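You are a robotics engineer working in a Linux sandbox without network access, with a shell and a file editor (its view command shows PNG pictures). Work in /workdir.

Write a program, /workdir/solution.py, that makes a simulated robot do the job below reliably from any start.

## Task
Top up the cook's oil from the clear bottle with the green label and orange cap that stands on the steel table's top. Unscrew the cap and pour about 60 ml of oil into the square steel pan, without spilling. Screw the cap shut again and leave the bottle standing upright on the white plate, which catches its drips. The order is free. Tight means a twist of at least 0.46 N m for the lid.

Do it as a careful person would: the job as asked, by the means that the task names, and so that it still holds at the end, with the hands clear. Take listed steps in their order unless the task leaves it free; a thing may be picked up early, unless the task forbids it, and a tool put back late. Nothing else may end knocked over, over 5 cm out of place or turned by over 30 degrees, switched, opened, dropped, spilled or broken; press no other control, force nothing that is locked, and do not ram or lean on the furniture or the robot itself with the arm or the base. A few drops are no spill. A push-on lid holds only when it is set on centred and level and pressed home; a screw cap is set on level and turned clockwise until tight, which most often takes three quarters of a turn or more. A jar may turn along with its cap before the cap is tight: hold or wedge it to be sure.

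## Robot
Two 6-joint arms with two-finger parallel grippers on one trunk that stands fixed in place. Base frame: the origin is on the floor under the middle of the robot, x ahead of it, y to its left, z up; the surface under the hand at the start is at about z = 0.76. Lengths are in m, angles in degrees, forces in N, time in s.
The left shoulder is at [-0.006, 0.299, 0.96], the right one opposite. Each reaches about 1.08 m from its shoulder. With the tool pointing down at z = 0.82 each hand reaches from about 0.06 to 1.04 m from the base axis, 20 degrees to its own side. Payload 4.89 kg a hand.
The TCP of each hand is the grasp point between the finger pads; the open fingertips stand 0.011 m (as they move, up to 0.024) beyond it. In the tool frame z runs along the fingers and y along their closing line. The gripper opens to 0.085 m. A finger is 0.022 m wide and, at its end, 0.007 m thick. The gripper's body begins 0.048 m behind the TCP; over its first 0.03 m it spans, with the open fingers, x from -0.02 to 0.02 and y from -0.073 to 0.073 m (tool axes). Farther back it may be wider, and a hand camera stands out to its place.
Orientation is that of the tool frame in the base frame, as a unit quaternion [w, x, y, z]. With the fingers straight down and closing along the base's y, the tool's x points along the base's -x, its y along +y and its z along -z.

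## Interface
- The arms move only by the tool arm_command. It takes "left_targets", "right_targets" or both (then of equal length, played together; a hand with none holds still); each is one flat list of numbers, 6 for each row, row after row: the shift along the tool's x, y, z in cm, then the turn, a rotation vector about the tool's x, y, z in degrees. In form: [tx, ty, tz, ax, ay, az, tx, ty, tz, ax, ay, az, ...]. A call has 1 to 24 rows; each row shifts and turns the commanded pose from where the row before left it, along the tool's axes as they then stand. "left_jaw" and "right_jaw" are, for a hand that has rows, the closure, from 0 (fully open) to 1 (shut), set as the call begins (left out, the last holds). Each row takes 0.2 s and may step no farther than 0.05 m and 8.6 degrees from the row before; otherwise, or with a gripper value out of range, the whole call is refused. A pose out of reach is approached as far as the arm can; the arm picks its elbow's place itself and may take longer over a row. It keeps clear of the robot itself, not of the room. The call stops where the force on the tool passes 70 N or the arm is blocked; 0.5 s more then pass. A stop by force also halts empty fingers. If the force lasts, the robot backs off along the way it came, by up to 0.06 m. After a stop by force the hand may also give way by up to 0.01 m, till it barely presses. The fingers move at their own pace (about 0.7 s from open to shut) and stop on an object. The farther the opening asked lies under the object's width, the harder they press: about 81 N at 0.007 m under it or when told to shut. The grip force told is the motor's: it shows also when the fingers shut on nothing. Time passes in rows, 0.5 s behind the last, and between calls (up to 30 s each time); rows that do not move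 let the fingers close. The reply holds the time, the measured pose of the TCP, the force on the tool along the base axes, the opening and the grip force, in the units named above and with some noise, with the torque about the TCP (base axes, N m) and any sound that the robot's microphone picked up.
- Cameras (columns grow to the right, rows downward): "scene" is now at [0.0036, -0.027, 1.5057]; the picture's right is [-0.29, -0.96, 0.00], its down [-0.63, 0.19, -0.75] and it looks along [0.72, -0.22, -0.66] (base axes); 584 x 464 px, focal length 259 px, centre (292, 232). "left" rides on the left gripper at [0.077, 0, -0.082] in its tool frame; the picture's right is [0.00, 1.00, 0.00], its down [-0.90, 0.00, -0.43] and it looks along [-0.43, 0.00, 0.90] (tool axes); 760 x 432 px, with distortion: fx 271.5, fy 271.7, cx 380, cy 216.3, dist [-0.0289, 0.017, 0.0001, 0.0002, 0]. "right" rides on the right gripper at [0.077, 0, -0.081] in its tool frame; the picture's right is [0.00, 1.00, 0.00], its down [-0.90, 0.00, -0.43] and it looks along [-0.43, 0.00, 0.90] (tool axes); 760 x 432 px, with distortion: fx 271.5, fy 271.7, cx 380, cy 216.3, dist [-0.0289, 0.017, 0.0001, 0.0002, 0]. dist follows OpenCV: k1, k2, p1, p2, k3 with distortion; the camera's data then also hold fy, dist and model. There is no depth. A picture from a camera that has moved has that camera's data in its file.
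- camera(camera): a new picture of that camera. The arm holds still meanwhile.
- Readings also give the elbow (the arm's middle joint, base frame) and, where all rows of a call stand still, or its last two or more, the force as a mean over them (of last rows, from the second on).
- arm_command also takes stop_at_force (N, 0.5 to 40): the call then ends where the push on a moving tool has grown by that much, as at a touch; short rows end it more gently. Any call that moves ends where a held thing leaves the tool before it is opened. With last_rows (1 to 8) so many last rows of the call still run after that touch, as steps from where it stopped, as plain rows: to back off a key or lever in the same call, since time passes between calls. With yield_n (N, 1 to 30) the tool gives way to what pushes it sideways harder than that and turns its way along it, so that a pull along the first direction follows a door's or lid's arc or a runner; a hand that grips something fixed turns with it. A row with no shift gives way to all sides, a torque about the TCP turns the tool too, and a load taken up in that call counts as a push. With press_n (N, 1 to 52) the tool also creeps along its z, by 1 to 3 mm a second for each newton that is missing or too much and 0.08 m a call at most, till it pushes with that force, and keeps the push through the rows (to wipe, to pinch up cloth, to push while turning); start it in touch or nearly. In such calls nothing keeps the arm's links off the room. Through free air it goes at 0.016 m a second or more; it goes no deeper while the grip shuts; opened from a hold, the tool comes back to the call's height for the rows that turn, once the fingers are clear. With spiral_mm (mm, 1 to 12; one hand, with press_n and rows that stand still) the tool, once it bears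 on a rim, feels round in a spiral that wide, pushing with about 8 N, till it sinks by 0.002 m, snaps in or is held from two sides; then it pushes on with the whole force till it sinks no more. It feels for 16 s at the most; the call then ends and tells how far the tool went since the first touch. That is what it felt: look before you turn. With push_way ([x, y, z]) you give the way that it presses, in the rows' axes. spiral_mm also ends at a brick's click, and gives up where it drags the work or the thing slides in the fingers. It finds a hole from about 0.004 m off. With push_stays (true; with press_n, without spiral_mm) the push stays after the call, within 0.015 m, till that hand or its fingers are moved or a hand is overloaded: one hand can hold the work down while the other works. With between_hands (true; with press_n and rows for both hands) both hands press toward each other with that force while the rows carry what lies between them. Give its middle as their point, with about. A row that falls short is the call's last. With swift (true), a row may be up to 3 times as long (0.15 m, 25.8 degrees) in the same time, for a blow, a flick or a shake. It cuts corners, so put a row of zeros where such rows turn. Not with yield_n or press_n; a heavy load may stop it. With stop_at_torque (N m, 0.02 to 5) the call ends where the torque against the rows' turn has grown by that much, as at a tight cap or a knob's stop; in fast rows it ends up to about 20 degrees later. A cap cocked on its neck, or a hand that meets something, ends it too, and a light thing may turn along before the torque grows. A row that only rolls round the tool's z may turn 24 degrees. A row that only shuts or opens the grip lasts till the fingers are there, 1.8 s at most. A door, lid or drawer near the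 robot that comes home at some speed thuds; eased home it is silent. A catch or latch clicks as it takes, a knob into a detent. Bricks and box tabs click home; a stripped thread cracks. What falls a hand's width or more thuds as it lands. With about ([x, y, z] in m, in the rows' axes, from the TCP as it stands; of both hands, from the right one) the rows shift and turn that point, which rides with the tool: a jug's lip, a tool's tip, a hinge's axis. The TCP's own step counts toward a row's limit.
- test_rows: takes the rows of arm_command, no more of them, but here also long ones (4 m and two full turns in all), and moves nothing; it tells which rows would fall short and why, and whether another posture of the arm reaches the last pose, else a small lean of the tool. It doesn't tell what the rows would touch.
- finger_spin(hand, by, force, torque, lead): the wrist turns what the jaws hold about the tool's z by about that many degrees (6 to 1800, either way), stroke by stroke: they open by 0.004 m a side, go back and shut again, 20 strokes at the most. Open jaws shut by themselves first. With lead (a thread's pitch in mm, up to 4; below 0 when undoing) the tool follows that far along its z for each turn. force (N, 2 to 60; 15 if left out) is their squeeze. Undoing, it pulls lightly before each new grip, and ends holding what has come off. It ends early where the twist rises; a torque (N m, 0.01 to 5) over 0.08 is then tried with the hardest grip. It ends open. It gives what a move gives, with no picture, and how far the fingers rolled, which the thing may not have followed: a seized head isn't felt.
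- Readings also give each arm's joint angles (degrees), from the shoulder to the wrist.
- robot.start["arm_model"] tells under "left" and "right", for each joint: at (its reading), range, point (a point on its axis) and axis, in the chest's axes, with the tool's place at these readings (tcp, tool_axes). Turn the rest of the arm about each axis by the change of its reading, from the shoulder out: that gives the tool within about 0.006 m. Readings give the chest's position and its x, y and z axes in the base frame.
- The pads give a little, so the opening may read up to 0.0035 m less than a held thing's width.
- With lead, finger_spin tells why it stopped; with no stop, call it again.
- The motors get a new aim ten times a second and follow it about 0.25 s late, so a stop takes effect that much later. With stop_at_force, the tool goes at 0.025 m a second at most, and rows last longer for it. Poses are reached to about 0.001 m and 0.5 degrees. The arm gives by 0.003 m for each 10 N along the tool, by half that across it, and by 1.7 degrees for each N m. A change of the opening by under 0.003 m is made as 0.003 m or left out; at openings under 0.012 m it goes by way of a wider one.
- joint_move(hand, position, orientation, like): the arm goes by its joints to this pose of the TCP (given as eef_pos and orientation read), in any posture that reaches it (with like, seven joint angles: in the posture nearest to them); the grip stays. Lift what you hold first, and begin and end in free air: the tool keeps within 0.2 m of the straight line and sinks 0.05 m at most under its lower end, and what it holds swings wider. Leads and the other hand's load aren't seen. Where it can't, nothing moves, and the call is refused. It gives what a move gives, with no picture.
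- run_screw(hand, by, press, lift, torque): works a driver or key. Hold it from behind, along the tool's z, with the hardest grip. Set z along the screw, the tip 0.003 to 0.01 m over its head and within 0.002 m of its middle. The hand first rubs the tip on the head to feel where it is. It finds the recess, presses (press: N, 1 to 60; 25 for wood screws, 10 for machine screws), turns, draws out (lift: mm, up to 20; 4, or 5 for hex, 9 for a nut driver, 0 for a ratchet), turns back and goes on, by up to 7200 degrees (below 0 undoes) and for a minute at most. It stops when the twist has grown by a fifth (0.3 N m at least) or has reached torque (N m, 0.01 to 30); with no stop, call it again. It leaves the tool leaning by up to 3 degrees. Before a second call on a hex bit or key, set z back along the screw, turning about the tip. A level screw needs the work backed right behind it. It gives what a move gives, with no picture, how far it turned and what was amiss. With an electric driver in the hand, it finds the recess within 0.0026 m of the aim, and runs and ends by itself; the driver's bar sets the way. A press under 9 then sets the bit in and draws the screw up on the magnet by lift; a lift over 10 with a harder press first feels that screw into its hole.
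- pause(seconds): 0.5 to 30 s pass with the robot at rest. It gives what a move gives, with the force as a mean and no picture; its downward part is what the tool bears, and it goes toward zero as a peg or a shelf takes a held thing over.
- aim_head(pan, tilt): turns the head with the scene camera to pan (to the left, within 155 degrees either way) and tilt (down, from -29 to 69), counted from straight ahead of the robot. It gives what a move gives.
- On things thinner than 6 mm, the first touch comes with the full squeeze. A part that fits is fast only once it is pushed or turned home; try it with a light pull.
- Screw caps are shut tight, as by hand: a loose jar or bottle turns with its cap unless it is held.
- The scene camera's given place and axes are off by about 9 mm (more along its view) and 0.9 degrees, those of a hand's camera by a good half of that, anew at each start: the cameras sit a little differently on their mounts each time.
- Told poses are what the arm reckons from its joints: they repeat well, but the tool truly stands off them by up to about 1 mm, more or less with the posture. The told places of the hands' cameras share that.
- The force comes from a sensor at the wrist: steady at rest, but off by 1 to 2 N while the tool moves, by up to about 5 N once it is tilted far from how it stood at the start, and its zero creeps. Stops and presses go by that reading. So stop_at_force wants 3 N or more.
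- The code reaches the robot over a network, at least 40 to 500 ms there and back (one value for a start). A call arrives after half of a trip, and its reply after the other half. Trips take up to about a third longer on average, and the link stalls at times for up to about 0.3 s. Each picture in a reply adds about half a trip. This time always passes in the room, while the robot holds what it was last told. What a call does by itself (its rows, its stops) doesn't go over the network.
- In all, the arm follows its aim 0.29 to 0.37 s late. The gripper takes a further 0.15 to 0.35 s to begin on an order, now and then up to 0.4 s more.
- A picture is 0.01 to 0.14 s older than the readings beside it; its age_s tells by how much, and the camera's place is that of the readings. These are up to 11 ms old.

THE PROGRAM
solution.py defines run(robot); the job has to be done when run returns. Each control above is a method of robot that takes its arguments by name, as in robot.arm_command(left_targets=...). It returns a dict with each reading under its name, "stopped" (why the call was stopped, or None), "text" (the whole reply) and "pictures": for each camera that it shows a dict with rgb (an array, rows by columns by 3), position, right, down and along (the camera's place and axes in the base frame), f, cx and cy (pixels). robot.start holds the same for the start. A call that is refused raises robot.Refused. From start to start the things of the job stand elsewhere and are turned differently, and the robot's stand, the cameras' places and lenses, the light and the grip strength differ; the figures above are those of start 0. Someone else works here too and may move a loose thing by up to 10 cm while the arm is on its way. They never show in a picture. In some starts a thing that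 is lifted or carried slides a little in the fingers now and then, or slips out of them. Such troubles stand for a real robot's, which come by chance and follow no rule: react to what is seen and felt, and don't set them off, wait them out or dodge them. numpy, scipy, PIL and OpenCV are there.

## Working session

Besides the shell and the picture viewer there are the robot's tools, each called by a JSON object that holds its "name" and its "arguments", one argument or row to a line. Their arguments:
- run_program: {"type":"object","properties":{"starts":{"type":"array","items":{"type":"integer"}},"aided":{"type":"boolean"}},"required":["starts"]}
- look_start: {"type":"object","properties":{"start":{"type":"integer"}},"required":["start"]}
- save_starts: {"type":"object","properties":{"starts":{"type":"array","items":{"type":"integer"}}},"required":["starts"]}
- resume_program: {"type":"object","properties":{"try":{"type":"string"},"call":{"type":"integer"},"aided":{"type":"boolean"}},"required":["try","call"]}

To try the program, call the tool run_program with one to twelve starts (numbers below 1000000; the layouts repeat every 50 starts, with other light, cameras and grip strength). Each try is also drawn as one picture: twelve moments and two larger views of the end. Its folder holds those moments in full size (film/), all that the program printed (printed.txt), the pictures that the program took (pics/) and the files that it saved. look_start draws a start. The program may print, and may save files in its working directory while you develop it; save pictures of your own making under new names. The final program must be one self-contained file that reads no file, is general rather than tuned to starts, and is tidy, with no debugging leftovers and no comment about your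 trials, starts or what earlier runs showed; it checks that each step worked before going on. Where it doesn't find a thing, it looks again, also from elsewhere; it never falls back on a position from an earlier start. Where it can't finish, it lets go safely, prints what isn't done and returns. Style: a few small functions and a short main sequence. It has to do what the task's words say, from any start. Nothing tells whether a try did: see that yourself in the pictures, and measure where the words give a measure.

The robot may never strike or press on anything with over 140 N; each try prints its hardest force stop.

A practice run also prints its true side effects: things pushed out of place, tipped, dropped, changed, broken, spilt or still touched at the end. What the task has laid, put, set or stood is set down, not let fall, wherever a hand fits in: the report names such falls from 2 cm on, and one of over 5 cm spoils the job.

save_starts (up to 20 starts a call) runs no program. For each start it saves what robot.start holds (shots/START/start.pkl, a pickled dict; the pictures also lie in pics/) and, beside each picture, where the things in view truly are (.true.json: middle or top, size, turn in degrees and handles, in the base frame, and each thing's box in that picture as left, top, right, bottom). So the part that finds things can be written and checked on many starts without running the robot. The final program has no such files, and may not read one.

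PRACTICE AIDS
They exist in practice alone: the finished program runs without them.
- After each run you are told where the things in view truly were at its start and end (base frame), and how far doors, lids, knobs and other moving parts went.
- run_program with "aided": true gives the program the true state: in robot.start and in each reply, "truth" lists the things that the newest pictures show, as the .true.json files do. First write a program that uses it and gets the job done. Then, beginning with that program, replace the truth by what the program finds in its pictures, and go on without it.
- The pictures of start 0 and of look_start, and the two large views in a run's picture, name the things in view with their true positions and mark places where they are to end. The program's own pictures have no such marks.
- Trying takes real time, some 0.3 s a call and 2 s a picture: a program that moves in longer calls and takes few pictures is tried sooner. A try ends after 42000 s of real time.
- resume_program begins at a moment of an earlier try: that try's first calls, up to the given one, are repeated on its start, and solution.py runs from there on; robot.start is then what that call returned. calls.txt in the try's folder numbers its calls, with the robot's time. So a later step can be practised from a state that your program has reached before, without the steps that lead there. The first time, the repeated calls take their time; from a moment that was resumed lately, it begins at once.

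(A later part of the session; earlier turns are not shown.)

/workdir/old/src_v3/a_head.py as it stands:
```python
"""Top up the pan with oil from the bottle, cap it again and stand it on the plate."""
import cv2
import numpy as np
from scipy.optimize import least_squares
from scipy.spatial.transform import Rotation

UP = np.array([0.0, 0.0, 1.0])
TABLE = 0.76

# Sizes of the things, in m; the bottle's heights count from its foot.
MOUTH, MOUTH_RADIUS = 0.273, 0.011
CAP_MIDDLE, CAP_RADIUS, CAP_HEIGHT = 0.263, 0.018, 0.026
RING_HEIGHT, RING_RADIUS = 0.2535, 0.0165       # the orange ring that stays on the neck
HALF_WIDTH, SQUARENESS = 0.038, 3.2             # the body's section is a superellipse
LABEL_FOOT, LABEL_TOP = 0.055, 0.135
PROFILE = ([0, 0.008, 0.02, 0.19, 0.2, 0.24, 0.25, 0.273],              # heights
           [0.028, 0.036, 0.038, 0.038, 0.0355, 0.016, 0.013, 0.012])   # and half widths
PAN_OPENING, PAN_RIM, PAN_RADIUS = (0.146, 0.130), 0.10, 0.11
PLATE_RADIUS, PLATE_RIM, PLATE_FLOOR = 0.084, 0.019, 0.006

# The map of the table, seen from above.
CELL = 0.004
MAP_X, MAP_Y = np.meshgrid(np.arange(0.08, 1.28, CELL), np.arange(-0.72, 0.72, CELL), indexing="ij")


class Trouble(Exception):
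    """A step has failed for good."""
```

```bash
cd /workdir && ls && wc -l src/*.py && cat src/a_head.py src/b_see.py
```

```text
__pycache__
build.sh
crop.py
data
dev.py
e1.py
e2.py
e3.py
e4.py
e5.py
e6.py
ed.py
final.py
flowfit.py
g1.py
g2.py
g3.py
g4.py
g5.py
g6.py
g7.py
g8.py
h1.py
h2.py
h3.py
h4.py
k1.py
k10.py
k11.py
k12.py
k13.py
k14.py
k15.py
k16.py
k2.py
k3.py
k4.py
k5.py
k6.py
k7.py
k8.py
k9.py
keep.sh
kin.py
lib0.py
mont.py
old
pics
runs
shots
sol_table.py
solution.py
src
start0
t1.py
t10.py
t11.py
t12.py
t13.py
t2.py
t3.py
t4.py
t5.py
t6.py
t7.py
t8.py
t9.py
tab.py
v
x_flow.py
x_grip.py
x_table.py
   54 src/a_head.py
  317 src/b_see.py
  165 src/c_arm.py
  299 src/d_job.py
  128 src/e_pour.py
   47 src/f_main.py
   77 src/z_dev.py
 1087 total
"""Top up the pan with oil from the bottle, cap it again and stand it on the plate."""
import contextlib
import itertools

import cv2
import numpy as np
from scipy.optimize import least_squares
from scipy.spatial.transform import Rotation

UP = np.array([0.0, 0.0, 1.0])
TABLE = 0.76
DOSE = 60.0     # ml

# Sizes of the things, in m; the bottle's heights count from its foot.
MOUTH, MOUTH_RADIUS = 0.273, 0.011
CAP_TOP, CAP_MIDDLE, CAP_RADIUS, CAP_HEIGHT = 0.276, 0.263, 0.018, 0.026
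RING_HEIGHT, RING_RADIUS = 0.2535, 0.0165       # the orange ring that stays on the neck
HALF_WIDTH, SQUARENESS = 0.038, 3.2             # the body's section is a superellipse
LABEL_FOOT, LABEL_TOP = 0.055, 0.133
PAN_OPENING, PAN_RIM, PAN_RADIUS = (0.146, 0.130), 0.10, 0.11
PLATE_RADIUS, PLATE_RIM, PLATE_FLOOR = 0.084, 0.019, 0.006

# Heights at which the fingers meet the cap and the body, and that of the hand that pours.
CAP_HOLD, BODY_HOLD, POUR_HEIGHT = 0.268, 0.115, 0.19

# A finger pad's outline in the tool's frame: each edge's ends, its lighter side and how many points it gets.
PAD_EDGES = (((0.008, 0, 0.011), (-0.007, 0, 0.011), (0, -1, 0), 12),
             ((-0.011, 0, 0.007), (-0.011, 0, -0.025), (0, -1, 0), 12),
             ((0.011, 0.0013, 0.008), (0.011, 0.0013, -0.025), (0, 1, 0), 12),
             ((-0.011, 0.0005, -0.0265), (-0.011, 0.003, -0.0265), (0, 0, -1), 3))

# The map of the table, seen from above.
CELL = 0.004
MAP_X, MAP_Y = np.meshgrid(np.arange(0.08, 1.28, CELL), np.arange(-0.72, 0.72, CELL), indexing="ij")


class Trouble(Exception):
    """A step has failed."""


class Slipped(Trouble):
    """A held thing has left the fingers."""


def about_up(degrees):
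    return Rotation.from_euler("z", degrees, degrees=True).as_matrix()


def at(place, height):
    return np.array([place[0], place[1], TABLE + height])


def apart(one, other):
    return np.linalg.norm(one - other, axis=-1)


# ---------------------------------------------------------------- seeing

class View:
    """A picture with its camera."""

    def __init__(self, picture):
        self.rgb = np.ascontiguousarray(picture["rgb"])
        self.position = np.array(picture["position"], float)
        self.axes = np.array([picture["right"], picture["down"], picture["along"]], float)
        self.focal = np.array([picture["f"], picture.get("fy", picture["f"])])
        self.centre = np.array([picture["cx"], picture["cy"]]) - 0.5
        self.radial = np.array(picture.get("dist", (0, 0)))[:2]
        self.on_hand = "dist" in picture

    def stretch(self, flat):
        r2 = np.minimum(np.sum(flat ** 2, axis=-1, keepdims=True), 4.0)
        return 1 + self.radial[0] * r2 + self.radial[1] * r2 ** 2

    def project(self, points):
        local = (points - self.position) @ self.axes.T
        flat = local[..., :2] / np.maximum(local[..., 2:], 1e-4)
        return self.centre + self.focal * flat * self.stretch(flat)

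    def rays(self, pixels):
        bent = flat = (np.asarray(pixels, float) - self.centre) / self.focal
        for _ in range(4):
            flat = bent / self.stretch(flat)
        rays = np.concatenate([flat, np.ones_like(flat[..., :1])], axis=-1) @ self.axes
        return rays / np.linalg.norm(rays, axis=-1, keepdims=True)

    def sample(self, image, points):
        pixels = self.project(points).astype(np.float32)
        return cv2.remap(image, pixels, None, cv2.INTER_LINEAR, borderMode=cv2.BORDER_REPLICATE)

    def from_above(self, height):
        """The picture laid onto the map at that height over the table, and where it reaches."""
        points = np.dstack([MAP_X, MAP_Y, np.full_like(MAP_X, TABLE + height)])
        pixels = self.project(points)
        seen = np.all((pixels > 1) & (pixels < np.array(self.rgb.shape[1::-1]) - 2), axis=-1)
        if self.on_hand:    # its own fingers hide the lower middle
            across, down = np.moveaxis(pixels - self.centre, -1, 0)
            seen &= down < 32 + 0.45 * np.maximum(np.abs(across) - 150, 0)
        return self.sample(self.rgb.astype(np.float32), points), seen


def fit_edges(view, image, points, ways, freedoms, reach):
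    """The shift that lays the points onto edges where the image rises along the ways, and its score up to 1."""
    shift, step = np.zeros(3), reach / 12
    for count in (12, 5, 4):
        grid = np.array(list(itertools.product(range(-count, count + 1), repeat=freedoms)))
        shifts = shift + step * grid @ np.eye(3)[:freedoms]
        smooth = cv2.GaussianBlur(image, (0, 0), 0.5 + 1000 * step)
        high, low = (view.sample(smooth, points + shifts[:, None] + side * (0.0004 + step / 2) * ways)
                     for side in (1, -1))
        score = np.tanh(high - low).mean(axis=1)
        shift, step = shifts[score.argmax()], step / 3.2
    return shift, score.max()


def fit_pads(views, tip, axes, opening):
    """How far the finger pads show off their true place in the last of these hand views, and the fit's score."""
    gray = 2 * np.mean([np.log(view.rgb.mean(axis=2, dtype=np.float32) + 10) for view in views], axis=0)
    points = np.vstack([np.linspace(one, other, count) for one, other, _, count in PAD_EDGES]) + [0, opening / 2, 0]
    ways = np.vstack([count * [way] for _, _, way, count in PAD_EDGES])
    points, ways = (np.vstack([part, part * [1, -1, 1]]) @ axes.T for part in (points, ways))
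    return fit_edges(views[-1], gray, tip + points, ways, 3, 0.02)


def fit_cap(view, place):
    """The cap's exact place, from the outline of its top and its sides."""
    red, green, blue = cv2.split(view.rgb.astype(np.float32))
    orange = 8 * np.minimum(red - green, 1.5 * (green - blue)) / (red + 40)
    for reach in (0.012, 0.004):
        away = place - view.position[:2]
        spread = np.pi - np.arccos(min(CAP_RADIUS / np.linalg.norm(away), 1))
        angles = np.arctan2(*away[::-1]) + np.linspace(-spread, spread, 21)
        out = np.column_stack([np.cos(angles), np.sin(angles), 0 * angles])
        rim = out if view.position[2] > TABLE + CAP_TOP else -out
        sides, depths = np.repeat(out[[0, -1]], 8, axis=0), np.tile(np.linspace(0.003, 0.016, 8), 2)
        points = at(place, CAP_TOP) + np.vstack([CAP_RADIUS * rim, CAP_RADIUS * sides - depths[:, None] * UP])
        place = place + fit_edges(view, orange, points, -np.vstack([(rim + UP) / 2 ** 0.5, sides]), 2, reach)[0][:2]
    return place


def cap_middle(view, blob):
    """Where a cap that fills that blob would be, by its size and its known height; or None."""
    rays = view.rays(np.argwhere(blob)[:, ::-1])
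    angles = (rays @ view.axes[2]) ** 3 / view.focal.prod()
    ray = angles @ rays / np.linalg.norm(angles @ rays)
    area = np.pi * CAP_RADIUS ** 2 * abs(ray[2]) + 2 * CAP_RADIUS * CAP_HEIGHT * np.hypot(*ray[:2])
    by_size = np.sqrt(area / angles.sum())
    size_error = by_size * (0.025 + 0.5 / np.sqrt(len(rays)))
    miss = TABLE + CAP_MIDDLE - view.position[2] - by_size * ray[2]
    spread = (size_error * ray[2]) ** 2 + (0.004 + 0.008 * by_size) ** 2
    if miss ** 2 > 9 * spread:
        return None
    return view.position + ray * (by_size + miss * ray[2] * size_error ** 2 / spread)


def find_caps(view):
    """Places of the orange blobs that have the cap's outline, the likeliest first."""
    hue, saturation, value = cv2.split(cv2.cvtColor(cv2.GaussianBlur(view.rgb, (0, 0), 0.7), cv2.COLOR_RGB2HSV))
    orange = (hue >= 9) & (hue <= 22) & (saturation > 150) & (value > 95)
    glare = (hue >= 7) & (hue <= 22) & (saturation > 55) & (value > 190)
    circle = CAP_RADIUS * rounded_box((2, 2), 1, 0, 24)[0]
    rims = np.vstack([np.column_stack([circle, np.full(24, z)]) for z in (-CAP_HEIGHT / 2, CAP_HEIGHT / 2)])
    found = []
    for mask in (orange, orange & (hue <= 18), orange | glare):
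        mask = cv2.morphologyEx(mask.astype(np.uint8), cv2.MORPH_OPEN, np.ones((3, 3)))
        count, labels, stats, _ = cv2.connectedComponentsWithStats(
            cv2.morphologyEx(mask, cv2.MORPH_CLOSE, np.ones((5, 1))))
        for blob in (labels == k for k in range(1, count) if 30 < stats[k, cv2.CC_STAT_AREA] < 15000):
            middle = cap_middle(view, blob) if orange[blob].mean() > 0.1 else None
            if middle is not None:
                outline = cv2.convexHull(np.round(view.project(middle + rims) * 16).astype(np.int32))
                ideal = cv2.fillConvexPoly(np.zeros_like(hue), outline, 1, shift=4) > 0
                found.append(((ideal & blob).sum() / (ideal | blob).sum(), middle[:2]))
    return [place for overlap, place in sorted(found, key=lambda f: -f[0]) if overlap > 0.66]


def cap_near(view, place):
    """The exact place of the cap that shows near that place, or None."""
    return next((fit_cap(view, cap) for cap in find_caps(view) if apart(cap, place) < 0.15), None)


def find_ring(view, near):
    """The place of the orange ring on the open neck, or None."""
    x, y = np.meshgrid(*2 * [np.arange(-160, 161) * 0.0003], indexing="ij")
    points = np.dstack([near[0] + x, near[1] + y, np.full_like(x, TABLE + RING_HEIGHT)])
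    red, green, blue = cv2.split(view.sample(view.rgb.astype(np.float32), points))
    orange = np.clip(np.minimum(red - green, 2 * (green - blue)) / 50, 0, 1)
    off = np.hypot(x, y)[80:-80, 80:-80] - RING_RADIUS
    wanted = (np.abs(off) < 0.0015) / np.sum(np.abs(off) < 0.0015)
    unwanted = (np.abs(off - 0.004) < 0.0015) / np.sum(np.abs(off - 0.004) < 0.0015)
    score = cv2.matchTemplate(orange, (wanted - unwanted).astype(np.float32), cv2.TM_CCORR)
    best = np.unravel_index(score.argmax(), score.shape)
    return points[80 + best[0], 80 + best[1], :2] if score.max() > 0.2 else None


def has_label(view, top):
    """Whether the green label shows under that place."""
    hue, saturation, value = cv2.split(cv2.cvtColor(view.rgb, cv2.COLOR_RGB2HSV))
    green = ((hue > 40) & (hue < 95) & (saturation > 70) & (value > 25)).astype(np.float32)
    x, y, z = np.meshgrid(*2 * [np.linspace(-0.035, 0.035, 15)], TABLE + np.linspace(0.04, 0.11, 15))
    return view.sample(green, np.stack([x + top[0], y + top[1], z], axis=-1).reshape(15, -1, 3)).mean() > 0.03


def find_bottle(views):
    """The place at which most views show the cap over the label, or None."""
    caps = [(cap, view) for view in views for cap in find_caps(view)]
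    groups = [{view: other for other, view in caps[::-1] if apart(other, cap) < 0.035}
              for cap, seen_in in caps if has_label(seen_in, cap)]
    best = max(groups, key=len, default={})
    return np.median(list(best.values()), axis=0) if len(best) >= 2 else None


def rounded_box(size, corner, turn, count=120):
    """Points and outward normals round a rectangle with round corners."""
    angles = np.linspace(0, 2 * np.pi, count, endpoint=False)
    circle = np.column_stack([np.cos(angles), np.sin(angles)])
    core = np.array(size) / 2 - corner
    nearest = np.clip(circle * np.linalg.norm(np.array(size) / 2), -core, core)
    normals = circle * np.linalg.norm(np.array(size) / 2) - nearest
    normals /= np.linalg.norm(normals, axis=1, keepdims=True)
    spin = about_up(turn)[:2, :2].T
    return (nearest + corner * normals) @ spin, normals @ spin


def kernel(points, weights):
    """A filter that takes the weighted mean of the map at these offsets."""
    half = int(np.abs(points).max() / CELL) + 4
    image = np.zeros((2 * half + 1, 2 * half + 1), np.float32)
    np.add.at(image, tuple(np.round(points / CELL).astype(int).T + half), weights / len(points))
    return cv2.GaussianBlur(image, (0, 0), 0.8)


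def mean_over(image, inner, outer):
    """The mean of the map over a ring round each cell."""
    reach = np.arange(-int(outer / CELL), int(outer / CELL) + 1) * CELL
    distance = np.hypot(reach, reach[:, None])
    ring = ((distance >= inner) & (distance <= outer)).astype(np.float32)
    return cv2.filter2D(image.astype(np.float32), -1, ring / ring.sum(), borderType=cv2.BORDER_CONSTANT)


def slopes(image, blur=0.6):
    """Relative change of one channel per cell along x and y, as complex numbers."""
    level = cv2.GaussianBlur(np.log(image + 20), (0, 0), blur)
    return np.gradient(level, axis=0) + 1j * np.gradient(level, axis=1)


def match(field, points, wanted):
    """How well a field of directions agrees with the wanted ones round each cell, up to 1."""
    return sum(cv2.filter2D(part(field).astype(np.float32), -1, kernel(points, part(wanted)))
               for part in (np.real, np.imag))


def pan_score(view):
    """A bright square rim round a dark, olive inside."""
    image, seen = view.from_above(PAN_RIM)
    red, green, blue = cv2.split(cv2.GaussianBlur(image, (0, 0), 1) + 5)
    olive = (blue < 0.92 * green) & (red > 0.85 * green) & (red < 1.4 * green) & (green < 135)
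    slope = slopes(image[..., 2])
    field = slope / np.hypot(np.abs(slope), 0.06)
    rims = [rounded_box(PAN_OPENING, 0.022, turn) for turn in range(0, 180, 6)]
    score = np.max([match(field, points, normals @ [1, 1j]) for points, normals in rims], axis=0)
    return score * np.minimum(mean_over(olive, 0, 0.055) / 0.5, 1), mean_over(seen, 0, 0.095) > 0.93


def plate_score(view):
    """A round edge, lighter or darker than the table, with a plain white rim inside it."""
    image, seen = view.from_above(PLATE_RIM)
    white = (image.min(axis=2) > 0.75 * image.max(axis=2)) & (image.min(axis=2) > 110)
    slope = slopes(image.mean(axis=2))
    points, normals = rounded_box(2 * [2 * PLATE_RADIUS], PLATE_RADIUS, 0)
    score = match(slope ** 2 / (np.abs(slope) ** 2 + 0.015 ** 2), points, (normals @ [1, 1j]) ** 2)
    return score * mean_over(white, 0.045, 0.075) ** 2, mean_over(seen, 0, 0.09) > 0.93


def clearance_map(views, bottle):
    """For each cell, how far it is from anything but bare steel; the bottle doesn't count."""
    busy, count = np.zeros_like(MAP_X), np.zeros_like(MAP_X)
    for view in views:
        image, seen = view.from_above(0.0)
        red, green, blue = (slopes(channel, 1.2) for channel in cv2.split(image))
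        smooth = cv2.GaussianBlur(image, (0, 0), 1.5)
        edge = (np.abs(green) > 0.035) | (np.abs(red - blue) > 0.02)
        coloured = (smooth.min(axis=2) < 0.68 * smooth.max(axis=2)) | (smooth.max(axis=2) < 55)
        busy += seen * cv2.dilate((edge | coloured).astype(np.uint8), np.ones((3, 3)))
        count += seen
    free = (busy < 0.6 * count) | (np.hypot(MAP_X - bottle[0], MAP_Y - bottle[1]) < 0.06)
    free = cv2.morphologyEx(free.astype(np.uint8), cv2.MORPH_CLOSE, np.ones((5, 5)))
    return cv2.distanceTransform(free, cv2.DIST_L2, 5) * CELL


def find(scorer, views, near=None, least=0.3):
    """The place that the views together rate best, or None."""
    total, count = np.zeros_like(MAP_X), np.zeros_like(MAP_X)
    for score, seen in map(scorer, views):
        total += seen * (cv2.dilate(score, np.ones((5, 5))) if len(views) > 1 else score)
        count += seen
    score = total / np.maximum(count, min(len(views), 2))
    if near is not None:
        score[np.hypot(MAP_X - near[0], MAP_Y - near[1]) > 0.15] = 0
    best = np.unravel_index(cv2.GaussianBlur(score, (0, 0), 1.0).argmax(), score.shape)
    return np.array([MAP_X[best], MAP_Y[best]]) if score[best] > least else None


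def bottle_turn(view, place):
    """The turn of the bottle's flat sides about the vertical, from the label's lower edge; or None."""
    toward = (view.position[:2] - place) / np.linalg.norm(view.position[:2] - place)
    across, along = np.meshgrid(np.arange(-0.033, 0.0331, 0.001), np.arange(0.08, -0.02, -0.0002), indexing="ij")
    flat = place + along[..., None] * toward + across[..., None] * [-toward[1], toward[0]]
    points = np.dstack([flat, np.full_like(along, TABLE + LABEL_FOOT)])
    red, green, blue = cv2.split(view.sample(view.rgb.astype(np.float32), points))
    greenness = cv2.blur((green - np.maximum(red, 0.75 * blue)) / (green + red + 20), (3, 1))
    hit = greenness > max(0.4 * np.median(greenness.max(axis=1)), 0.03)
    edge = flat[np.arange(len(flat)), hit.argmax(axis=1)][hit.any(axis=1)]
    if len(edge) < 35:
        return None
    hull = cv2.convexHull(1000 * np.vstack([edge, edge - 0.1 * toward]).astype(np.float32))
    edge = edge[[cv2.pointPolygonTest(hull, (1000 * point).tolist(), True) < 1.2 for point in edge]]

    def misses(guess):
        local = (edge - guess[:2]) @ about_up(guess[2])[:2, :2]
        return np.r_[np.linalg.norm(local, SQUARENESS, axis=1) - HALF_WIDTH, 0.15 * (guess[:2] - place)]

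    fits = [least_squares(misses, [*place, turn], loss="cauchy", f_scale=0.001, x_scale=[0.001, 0.001, 2])
            for turn in range(0, 90, 15)]
    best = min(fits, key=lambda fit: fit.cost)
    return best.x[2] if len(edge) > 20 and np.median(np.abs(best.fun)) < 0.001 else None


def near_wall(view, tip, axes, along):
    """Points on the held bottle's near wall at these distances along it from the hand, and their colours."""
    along, across = np.meshgrid(along, np.arange(-0.026, 0.026, 0.0001), indexing="ij")
    depth = (HALF_WIDTH ** SQUARENESS - np.abs(across) ** SQUARENESS) ** (1 / SQUARENESS)
    wall = np.dstack([along, across, -depth]) @ axes.T
    return wall, cv2.split(view.sample(view.rgb.astype(np.float32), tip + wall))


def hold_height(view, tip, axes):
    """How high up the bottle the fingers are, by the label's upper edge; None if it has slid far."""
    along = np.arange(0.002, 0.035, 0.0002)
    _, (red, green, _) = near_wall(view, tip, axes, along)
    greenness = cv2.blur(np.tanh(8 * (green - red) / (green + red + 20)), (1, 12)).mean(axis=1)
    step = greenness[:-12] - greenness[12:]
    hold = LABEL_TOP - along[step.argmax() + 6]
    return hold if step.max() > 0.3 and hold < BODY_HOLD + 0.012 else None


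def oil_level(view, tip, axes):
    """How high the oil stands over the hand in the lying bottle, from its edge on the near wall; or None."""
    along = np.arange(0.026, 0.075, 0.001)
    wall, (red, green, blue) = near_wall(view, tip, axes, along)
    amber = np.clip((red - green) / (red + green + 10), 0, 1) + np.clip((red - blue) / (red + blue + 10), 0, 1) / 2
    levels, edges = np.arange(-0.02, 0.03, 0.00005), []
    for slope in np.linspace(-0.03, 0.03, 9):
        above = wall[..., 2] + slope * (along - along.mean())[:, None]
        count, total = (np.convolve(np.histogram(above, levels, weights=weights)[0], np.ones(20), "same")
                        for weights in (None, amber))
        mean = np.where(count > 330, total / np.maximum(count, 1), np.nan)
        step = np.nan_to_num(mean[:-20] - mean[20:])
        edges.append((step.max(), levels[step.argmax() + 10]))
    contrast, level = max(edges)
    return level if contrast > 0.05 else None


def oil_volume(view, tip, axes):
    """The ml in the lying bottle, taken as a cylinder; or None."""
    level, hold = oil_level(view, tip, axes), hold_height(view, tip, axes)
    if level is None or hold is None:
        return None
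    radius, stations = 0.0425, np.linspace(-0.005, 0.245, 50) - hold
    depth = np.clip((level - stations * axes[2, 0]) / radius, -1, 1)
    return 1e6 * np.ptp(stations) * radius ** 2 * np.mean(np.arccos(-depth) + depth * np.sqrt(1 - depth ** 2))
```

```bash
cd /workdir && cat src/c_arm.py src/d_job.py
```

```text
# ---------------------------------------------------------------- moving

def tool(azimuth, pitch=90.0, camera_up=False):
    """Tool axes for fingers that point that way and that far down, closing horizontally."""
    return Rotation.from_euler("ZYZ", [azimuth, 90 + pitch, 180 * camera_up], degrees=True).as_matrix()


class Rig:
    """The robot with its newest readings."""

    def __init__(self, robot):
        self.robot, self.now = robot, robot.start
        self.left, self.right = self.arms = Arm(self, "left"), Arm(self, "right")

    def call(self, control, **arguments):
        self.now = getattr(self.robot, control)(**arguments)
        return self.now

    def look(self, camera):
        return View(self.robot.camera(camera=camera)["pictures"][camera])


class Arm:
    """One arm: its kinematics, its camera and its moves."""

    FLIPPED = np.array([0, 40, 0, 100, 50, -85, 0.0])   # joint angles with the wrist over a level hand

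    def __init__(self, rig, name):
        self.rig, self.name, self.side = rig, name, 1 if name == "left" else -1
        model, chest = rig.now["arm_model"][name], np.array(rig.now["chest position"])
        self.home, self.limits = np.array(model["at"]), np.array(model["range"])
        self.points, self.axes = np.array(model["point"]) + chest, np.array(model["axis"])
        self.tip, self.tip_axes = np.array(model["tcp"]) + chest, np.array(model["tool_axes"]).T
        self.base = self.points[0, :2]
        view, (tip, axes) = View(rig.now["pictures"][name]), self.pose()
        self.eye, self.eye_axes = (view.position - tip) @ axes, view.axes @ axes

    def read(self, what):
        return np.array(self.rig.now[f"{self.name}_{what}"])

    def pose(self):
        return self.read("eef_pos"), Rotation.from_quat(np.roll(self.read("orientation"), -1)).as_matrix()

    def holds(self):
        return self.read("gripper_width") > 0.025 and self.read("grip_force") > 10

    def look(self):
        view, (tip, axes) = self.rig.look(self.name), self.pose()
        view.position, view.axes = tip + axes @ self.eye, self.eye_axes @ axes.T
        return view

    def calibrate(self):
        """Correct the camera's place on the hand by the outline of the open fingers."""
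        views = []
        for x, pitch in ((0.5, 90), (0.55, 110), (0.4, 70), (0.35, 100), (0.6, 100), (0.45, 115)):
            self.go(at((x, 0.25 * self.side), 0.5), tool(0, pitch))
            views.append(self.look())
            if len(views) >= 3:
                shift, score = fit_pads(views, *self.pose(), self.read("gripper_width"))
                if score > 0.6:
                    break
        self.eye = self.eye - shift @ self.pose()[1]

    def bearing(self, place):
        return np.degrees(np.arctan2(*(place[:2] - self.base)[::-1]))

    def solve(self, position, axes, joints):
        """Joint angles near the given ones for that pose, with room to spare; or None."""
        for _ in range(40):
            turns = Rotation.from_rotvec(self.axes * np.radians(joints - self.home)[:, None]).as_matrix()
            spin, shift, points, ways = np.eye(3), np.zeros(3), [], []
            for point, axis, turn in zip(self.points, self.axes, turns):
                points.append(spin @ point + shift)
                ways.append(spin @ axis)
                spin, shift = spin @ turn, shift + spin @ (point - turn @ point)
            tip = spin @ self.tip + shift
            error = np.r_[position - tip, Rotation.from_matrix(axes @ (spin @ self.tip_axes).T).as_rotvec()]
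            if np.abs(error).max() < 0.001:
                return joints if 14 < joints[3] < 150 and 20 < abs(joints[5]) < 160 else None
            jacobian = np.hstack([np.cross(ways, tip - points), ways]).T
            step = jacobian.T @ np.linalg.solve(jacobian @ jacobian.T + 1e-4 * np.eye(6), error)
            joints = np.clip(joints + np.degrees(step) * min(1, 0.4 / np.abs(step).max()), *self.limits.T)
        return None

    def reaches(self, positions, axes, flipped=False):
        return all(self.solve(p, axes, self.FLIPPED if flipped else self.home) is not None for p in positions)

    def play(self, rows, **options):
        """Play rows of shifts and turns; tell why they stopped short, if they did."""
        held = self.holds()
        reply = self.rig.call("arm_command", **{f"{self.name}_targets": np.ravel(rows).tolist()}, **options)
        if held and (not self.holds() or "left the tool" in (reply["stopped"] or "")):
            raise Slipped(f"the {self.name} hand has lost its hold")
        return reply["stopped"]

    def follow(self, poses, step=0.04, turn=8.0, **options):
        """Go through the poses in straight lines; tell why it stopped short, if it did."""
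        rows, (here, facing) = [], self.pose()
        for position, axes in poses:
            swing = Rotation.from_matrix(facing.T @ axes).as_rotvec()
            count = int(max(apart(position, here) / step, np.degrees(np.linalg.norm(swing)) / turn)) + 1
            for k in range(count):
                now = facing @ Rotation.from_rotvec(swing * k / count).as_matrix()
                rows.append(np.r_[now.T @ (position - here) * 100, np.degrees(swing)] / count)
            here, facing = position, axes
        for part in np.array_split(rows, (len(rows) + 23) // 24):
            if stopped := self.play(part, **options):
                return stopped
        return "it fell short" if apart(self.pose()[0], here) > 0.008 else None

    def travel(self, poses, **options):
        """Go through the poses, and insist on arriving."""
        if stopped := self.follow(poses, **options):
            raise Trouble(f"the {self.name} arm stopped: {stopped}")

    def go(self, position, axes=None, **options):
        self.travel([(position, self.pose()[1] if axes is None else axes)], **options)

    def shift(self, by, **options):
        self.go(self.pose()[0] + by, **options)

    def feel(self, position, step=0.003, force=4):
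        """Creep toward that place; tell whether something was touched on the way."""
        return bool(self.follow([(position, self.pose()[1])], step=step, stop_at_force=force))

    def touch_down(self, lowest):
        """Sink till a light press meets firm ground; return the height at which that was touched, or None."""
        x, y, _ = self.pose()[0]
        for _ in range(8):
            if not self.feel(np.array([x, y, lowest])):
                break
            touch, load = self.pose()[0], self.read("force")[2]
            self.go(touch - 0.003 * UP)
            if self.read("force")[2] > load + 3:
                return touch[2]
        return None

    def swing(self, position, axes, flipped):
        """Go by the joints, into the one or the other posture of the wrist."""
        like = self.FLIPPED if flipped else self.home
        joints = self.solve(position, axes, like)
        self.rig.call("joint_move", hand=self.name, position=position.tolist(),
                      orientation=np.roll(Rotation.from_matrix(axes).as_quat(), 1).tolist(),
                      like=(like if joints is None else joints).tolist())

    def jaw(self, closure):
        """Set the fingers and return their opening."""
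        self.rig.call("arm_command", **{f"{self.name}_targets": [0.0] * 18, f"{self.name}_jaw": closure})
        return self.read("gripper_width")

    def release(self, back=0.08):
        self.jaw(0.0)
        self.shift(-back * self.pose()[1][:, 2], step=0.02)

    def park(self):
        """Up and out of the other arm's way, fingers down."""
        (here, axes), place = self.pose(), at((0.45, 0.3 * self.side), 0.5)
        if here[2] < TABLE + 0.4:
            self.follow([(at(here[:2] + 0.04 * (self.base - here[:2]), 0.42), axes)])
        if self.read("joint angles")[5] < 0:
            self.swing(place, tool(0), flipped=False)
        elif apart(here, place) > 0.01:
            self.go(place, tool(0))


# ---------------------------------------------------------------- finding and planning

class Scene:
    """Where the things are and where the table is free."""

    def __init__(self, rig):
        self.rig = rig
        self.survey([View(picture) for picture in rig.robot.start["pictures"].values()])

    def survey(self, views):
        """Add views from more and more places till all three things are found."""
        for x, y, pitch in ((0.42, 0.2, 75), (0.5, 0.2, 58), (0.3, 0.3, 90), (0.65, 0.35, 70)):
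            for arm in self.rig.arms:
                arm.go(at((x, y * arm.side), 0.51), tool(0, pitch))
                views.append(arm.look())
            if len(views) > 5:
                self.bottle, self.pan, self.plate = find_bottle(views), find(pan_score, views), find(plate_score, views)
                if not any(thing is None for thing in (self.bottle, self.pan, self.plate)):
                    self.clearance = clearance_map(views, self.bottle)
                    return
        raise Trouble("the bottle, the pan and the plate were not all found")

    def survey_anew(self):
        for arm in self.rig.arms:
            arm.park()
        self.survey([self.rig.look("scene"), self.rig.left.look(), self.rig.right.look()])

    def room(self, places):
        """The free radius round these places."""
        rows, columns = np.moveaxis(np.round((places - [MAP_X[0, 0], MAP_Y[0, 0]]) / CELL).astype(int), -1, 0)
        return self.clearance[np.clip(rows, 0, MAP_X.shape[0] - 1), np.clip(columns, 0, MAP_X.shape[1] - 1)]

    def gap(self, places):
        """How far these places keep from the pan and the plate."""
        return np.minimum(apart(places, self.plate) - PLATE_RADIUS, apart(places, self.pan) - PAN_RADIUS - 0.03)

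    def free_place(self):
        """The roomiest place a hand's length from the bottle."""
        places = self.bottle + 0.15 * rounded_box((2, 2), 1, 0, 24)[0]
        return places[np.minimum(self.room(places), self.gap(places)).argmax()]

    def floor(self, place):
        return PLATE_FLOOR if apart(place, self.plate) < 0.06 else 0.0

    def route(self, arm, start, goal):
        """A corner on the best way for the bottle, and how high to carry it."""
        corners = np.dstack([MAP_X, MAP_Y])[::5, ::5].reshape(-1, 1, 2)
        corners = corners[apart(corners[:, 0], arm.base) < max(apart(start, arm.base), apart(goal, arm.base), 0.7)]
        share = np.linspace(0, 1, 25)[:, None]
        ways = np.concatenate([start + share * (corners - start), corners + share * (goal - corners)], axis=1)
        steps = np.linalg.norm(np.gradient(ways, axis=1), axis=2)
        from_pan = apart(ways, self.pan) - PAN_RADIUS
        room = np.where(apart(ways, self.plate) < 0.12, 0.06, self.room(ways))
        cost = steps * (1 + 100 * np.maximum(0.08 - room, 0) + 1000 * np.maximum(0.075 - from_pan, 0))
        best = cost.sum(axis=1).argmin()
        lift = 0.13 if from_pan[best].min() < 0.06 else 0.08 if room[best].min() < 0.05 else 0.045
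        return corners[best, 0], lift


def watch(arm, scorer, place, least=0.3):
    """Bring the hand's camera to where it sees the thing at that place well; return where the thing is now."""
    for back, height, swing, pitch in ((0.17, 0.42, 0, 70), (0.2, 0.5, 30, 62), (0.2, 0.5, -30, 62)):
        axes = tool(arm.bearing(place) + swing, pitch)
        arm.follow([(at(place - back * axes[:2, 2] / np.linalg.norm(axes[:2, 2]), height), axes)])
        if (found := find(scorer, [arm.look()], place, least)) is not None:
            return found
    raise Trouble("the pan or the plate was not found again")


def choose_work_spot(scene, holder, capper):
    """A free place between pan and plate that both hands reach, and the holder's heading there."""
    places = np.dstack([MAP_X, MAP_Y])[::4, ::4].reshape(-1, 2)
    from_middle = apart(places, (scene.pan + scene.plate) / 2)
    room = np.minimum(scene.room(places), scene.gap(places))
    fit = (room > 0.06) & (from_middle < 0.35) & (apart(places, capper.base) < 0.78)
    cost = from_middle - 4 * np.minimum(room, 0.11)
    for spot in places[fit][np.argsort(cost[fit])]:
        if not capper.reaches([at(spot, CAP_HOLD + 0.12)], tool(capper.bearing(spot))):
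            continue
        for heading in -holder.side * np.array([45, 60, 30, 75]):
            axes = tool(heading, 0, True)
            back = at(spot, BODY_HOLD) - 0.14 * axes[:, 2]
            if holder.reaches([at(spot, BODY_HOLD), back, back + 0.3 * UP], axes, flipped=True):
                return spot, heading
    raise Trouble("there is no free place that both hands reach")


# ---------------------------------------------------------------- carrying the bottle by its cap

def cap_grasp(arm, place, pitch):
    axes = tool(arm.bearing(place), pitch)
    return at(place, CAP_HOLD) - 0.008 * axes[2, 2] ** 2 * axes[:, 2], axes


def choose_carrier(rig, start, goal):
    """The arm that reaches the cap at both places with the steepest hand, and that pitch; or None."""
    arms = sorted(rig.arms, key=lambda arm: max(apart(start, arm.base), apart(goal, arm.base)))
    for pitch, arm in itertools.product((90, 70, 55, 40, 30, 20), arms):
        grasps = [cap_grasp(arm, place, pitch) for place in (start, goal)]
        if all(arm.reaches([tip, tip + 0.08 * UP, tip - 0.1 * axes[:, 2]], axes) for tip, axes in grasps):
            return arm, pitch
    return None


def sight_cap(arm, scene, pitch):
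    """Come near the cap, looking at it on the way; tell whether it is where it was expected, or None if unseen."""
    far, near = (0.1 + 0.08 * np.cos(np.radians(pitch)), 0.08 * (pitch < 60)), (0.075, max(0.14 - pitch / 390, 0))
    for back, over in (far, near):
        tip, axes = cap_grasp(arm, scene.bottle, pitch)
        arm.go(tip - back * axes[:, 2] + over * UP, axes)
        seen = cap_near(arm.look(), scene.bottle)
        if seen is None:
            return None
        moved, scene.bottle = apart(seen, scene.bottle), seen
        if moved > 0.02:
            return False
    return True


def grip_cap(arm, scene, pitch):
    """Close the hand on the cap; tell whether that worked."""
    sighted = sight_cap(arm, scene, pitch)
    if sighted:
        tip, axes = cap_grasp(arm, scene.bottle, pitch)
        arm.go(tip - 0.05 * axes[:, 2], axes, step=0.02)
        if not arm.feel(tip, step=0.005, force=5) and 0.031 < arm.jaw(1.0) < 0.041:
            return True
        arm.release()
    elif sighted is None:
        arm.shift(-0.05 * arm.pose()[1][:, 2])
        scene.survey_anew()
    return False


def take_by_cap(rig, scene, goal):
    """Close a hand on the cap; return that arm and its pitch."""
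    for _ in range(6):
        if (choice := choose_carrier(rig, scene.bottle, goal)) is None:
            scene.survey_anew()
            continue
        arm, pitch = choice
        (rig.left if arm is rig.right else rig.right).park()
        if grip_cap(arm, scene, pitch):
            return arm, pitch
    raise Trouble("the cap could not be reached and grasped")


def set_down(arm, height):
    """Lower the bottle till it is borne; tell whether that was with the hand at the expected height."""
    if (touch := arm.touch_down(height - 0.015)) is None:
        raise Trouble("nothing bears the bottle")
    return abs(touch - height) < 0.003


def carry(rig, scene, goal):
    """Stand the bottle at the goal, or back where it was if the ground there feels wrong; tell which."""
    arm, pitch = take_by_cap(rig, scene, goal)
    corner, lift = scene.route(arm, scene.bottle, goal)
    way = [(tip + lift * UP, axes) for tip, axes in (cap_grasp(arm, p, pitch) for p in (scene.bottle, corner, goal))]
    height, arrived = arm.pose()[0][2], False
    try:
        arm.go(*way[0], step=0.015)
        arm.travel(way[1:], step=0.02, turn=4)
        arrived = set_down(arm, height + scene.floor(goal) - scene.floor(scene.bottle))
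        if not arrived:
            arm.go(*way[-1], step=0.015)
            arm.travel(way[-2::-1], step=0.02, turn=4)
            set_down(arm, height)
    except Slipped:
        if arm.holds():
            set_down(arm, height)
    arm.release()
    return arrived


def bring_to_work(rig, scene, holder, capper):
    """Stand the bottle on a free place that both hands reach; return the holder's heading there."""
    for _ in range(5):
        spot, heading = choose_work_spot(scene, holder, capper)
        arrived = carry(rig, scene, spot)
        scene.survey_anew()
        if arrived and apart(scene.bottle, spot) < 0.04 and scene.gap(spot) > 0.04:
            return heading
    raise Trouble("the bottle could not be brought to a free place")


def stand_on_plate(rig, scene, arm):
    """Carry the bottle to the plate's middle, till that arm's camera shows it there."""
    for _ in range(5):
        goal = scene.plate = watch(arm, plate_score, scene.plate)
        if carry(rig, scene, goal):
            for each in rig.arms:
                each.park()
            scene.plate = watch(arm, plate_score, goal, least=0.2)
            cap = cap_near(arm.look(), goal)
            if apart(scene.plate, goal) < 0.02 and cap is not None and apart(cap, goal) < 0.03:
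                return
        scene.survey_anew()
    raise Trouble("the bottle does not stand on the plate")


# ---------------------------------------------------------------- holding the bottle, and its cap

def square_up(scene, holder, capper, heading):
    """The capper turns the bottle till its flat sides lie along the holder's heading."""
    tip, axes = capper.pose()[0], tool(heading, 0, True)
    for back in (0.14, 0.14, 0.12, 0.16, 0.14, 0.13):
        holder.go(at(scene.bottle, BODY_HOLD) - back * axes[:, 2], axes)
        turn = bottle_turn(holder.look(), scene.bottle)
        off = 15 if turn is None else (heading - turn + 45) % 90 - 45
        if abs(off) < 2.5:
            return
        capper.go(tip, about_up(off) @ capper.pose()[1], turn=4)
    raise Trouble("the bottle's flat sides were not found")


def grip_body(holder):
    """Close on the thin bottle in one go, firmly but far from crushing it."""
    for closure in (0.21, 0.22, 0.23, 0.24):
        holder.jaw(closure)
        if holder.read("grip_force") > 18 and not holder.rig.now["stopped"]:
            return
        holder.jaw(0.0)
    raise Trouble("the bottle's body could not be grasped")


def take_again(holder):
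    """Let the upright bottle stand free, and take it at the usual height."""
    if holder.holds():
        set_down(holder, TABLE + BODY_HOLD)
    holder.jaw(0.0)
    holder.go(at(holder.pose()[0], BODY_HOLD), step=0.005, stop_at_force=8)
    grip_body(holder)


def hold_bottle(scene, holder, capper, heading):
    """End with the capper on the cap and the holder on the body."""
    axes = tool(heading, 0, True)
    back = at(scene.bottle, BODY_HOLD) - 0.14 * axes[:, 2]
    capper.park()
    holder.park()
    holder.swing(back + 0.3 * UP, axes, flipped=True)
    holder.go(back, step=0.025)
    if not any(grip_cap(capper, scene, 90) for _ in range(3)):
        raise Trouble("the cap could not be grasped")
    square_up(scene, holder, capper, heading)
    holder.go(at(scene.bottle, BODY_HOLD) - 0.07 * axes[:, 2], axes, step=0.02)
    holder.go(at(scene.bottle, BODY_HOLD), axes, step=0.005, stop_at_force=8)
    grip_body(holder)


def sight_ring(capper, tip, axes):
    """Where the neck's ring shows from a little over and beside the cap's seat."""
    for over, aside in ((0.05, 0.025), (0.07, 0.045), (0.04, 0.01), (0.06, 0.07)):
        capper.go(tip + over * UP - aside * axes[:, 0], axes, step=0.02)
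        if (ring := find_ring(capper.look(), tip[:2])) is not None:
            return ring
    raise Trouble("the bottle's neck was not seen")


def unscrew(capper):
    """Take the cap off; return the hand's pose at which it came off, and where the neck shows from there."""
    for _ in range(3):
        reply = capper.rig.call("finger_spin", hand=capper.name, by=-720, force=40, torque=1.5, lead=-3)
        if "come off" in (reply["stopped"] or "") and capper.holds():
            tip, axes = capper.pose()
            capper.shift(0.05 * UP, step=0.01)
            return tip, axes, sight_ring(capper, tip, axes)
    raise Trouble("the cap did not come off")


def tighten(capper):
    """Turn the seated cap; tell whether it ran down its thread and then got tight."""
    rolled = 0
    for _ in range(2):
        reply = capper.rig.call("finger_spin", hand=capper.name, by=900, force=30, torque=0.7, lead=3)
        rolled += reply["fingers rolled"]
        if reply["stopped"]:
            return "torque asked" in reply["stopped"] and rolled > 180
    return False


def screw_on(holder, capper, seat):
    """Set the cap on the neck and shut it; a bottle that has come to lean in the fingers is stood straight first."""
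    for _ in range(3):
        tip, axes, ring = seat
        capper.go(tip + 0.07 * UP, axes)
        if apart(sight_ring(capper, tip, axes), ring) > 0.005:
            take_again(holder)
        tip = tip + np.r_[sight_ring(capper, tip, axes) - ring, 0]
        capper.travel([(tip + 0.04 * UP, axes), (tip + 0.02 * UP, axes)], step=0.02)
        if capper.touch_down(tip[2] - 0.02) is None:
            continue
        if tighten(capper):
            return capper.release(0.07)
        seat = unscrew(capper)
    raise Trouble("the cap did not get tight")
```

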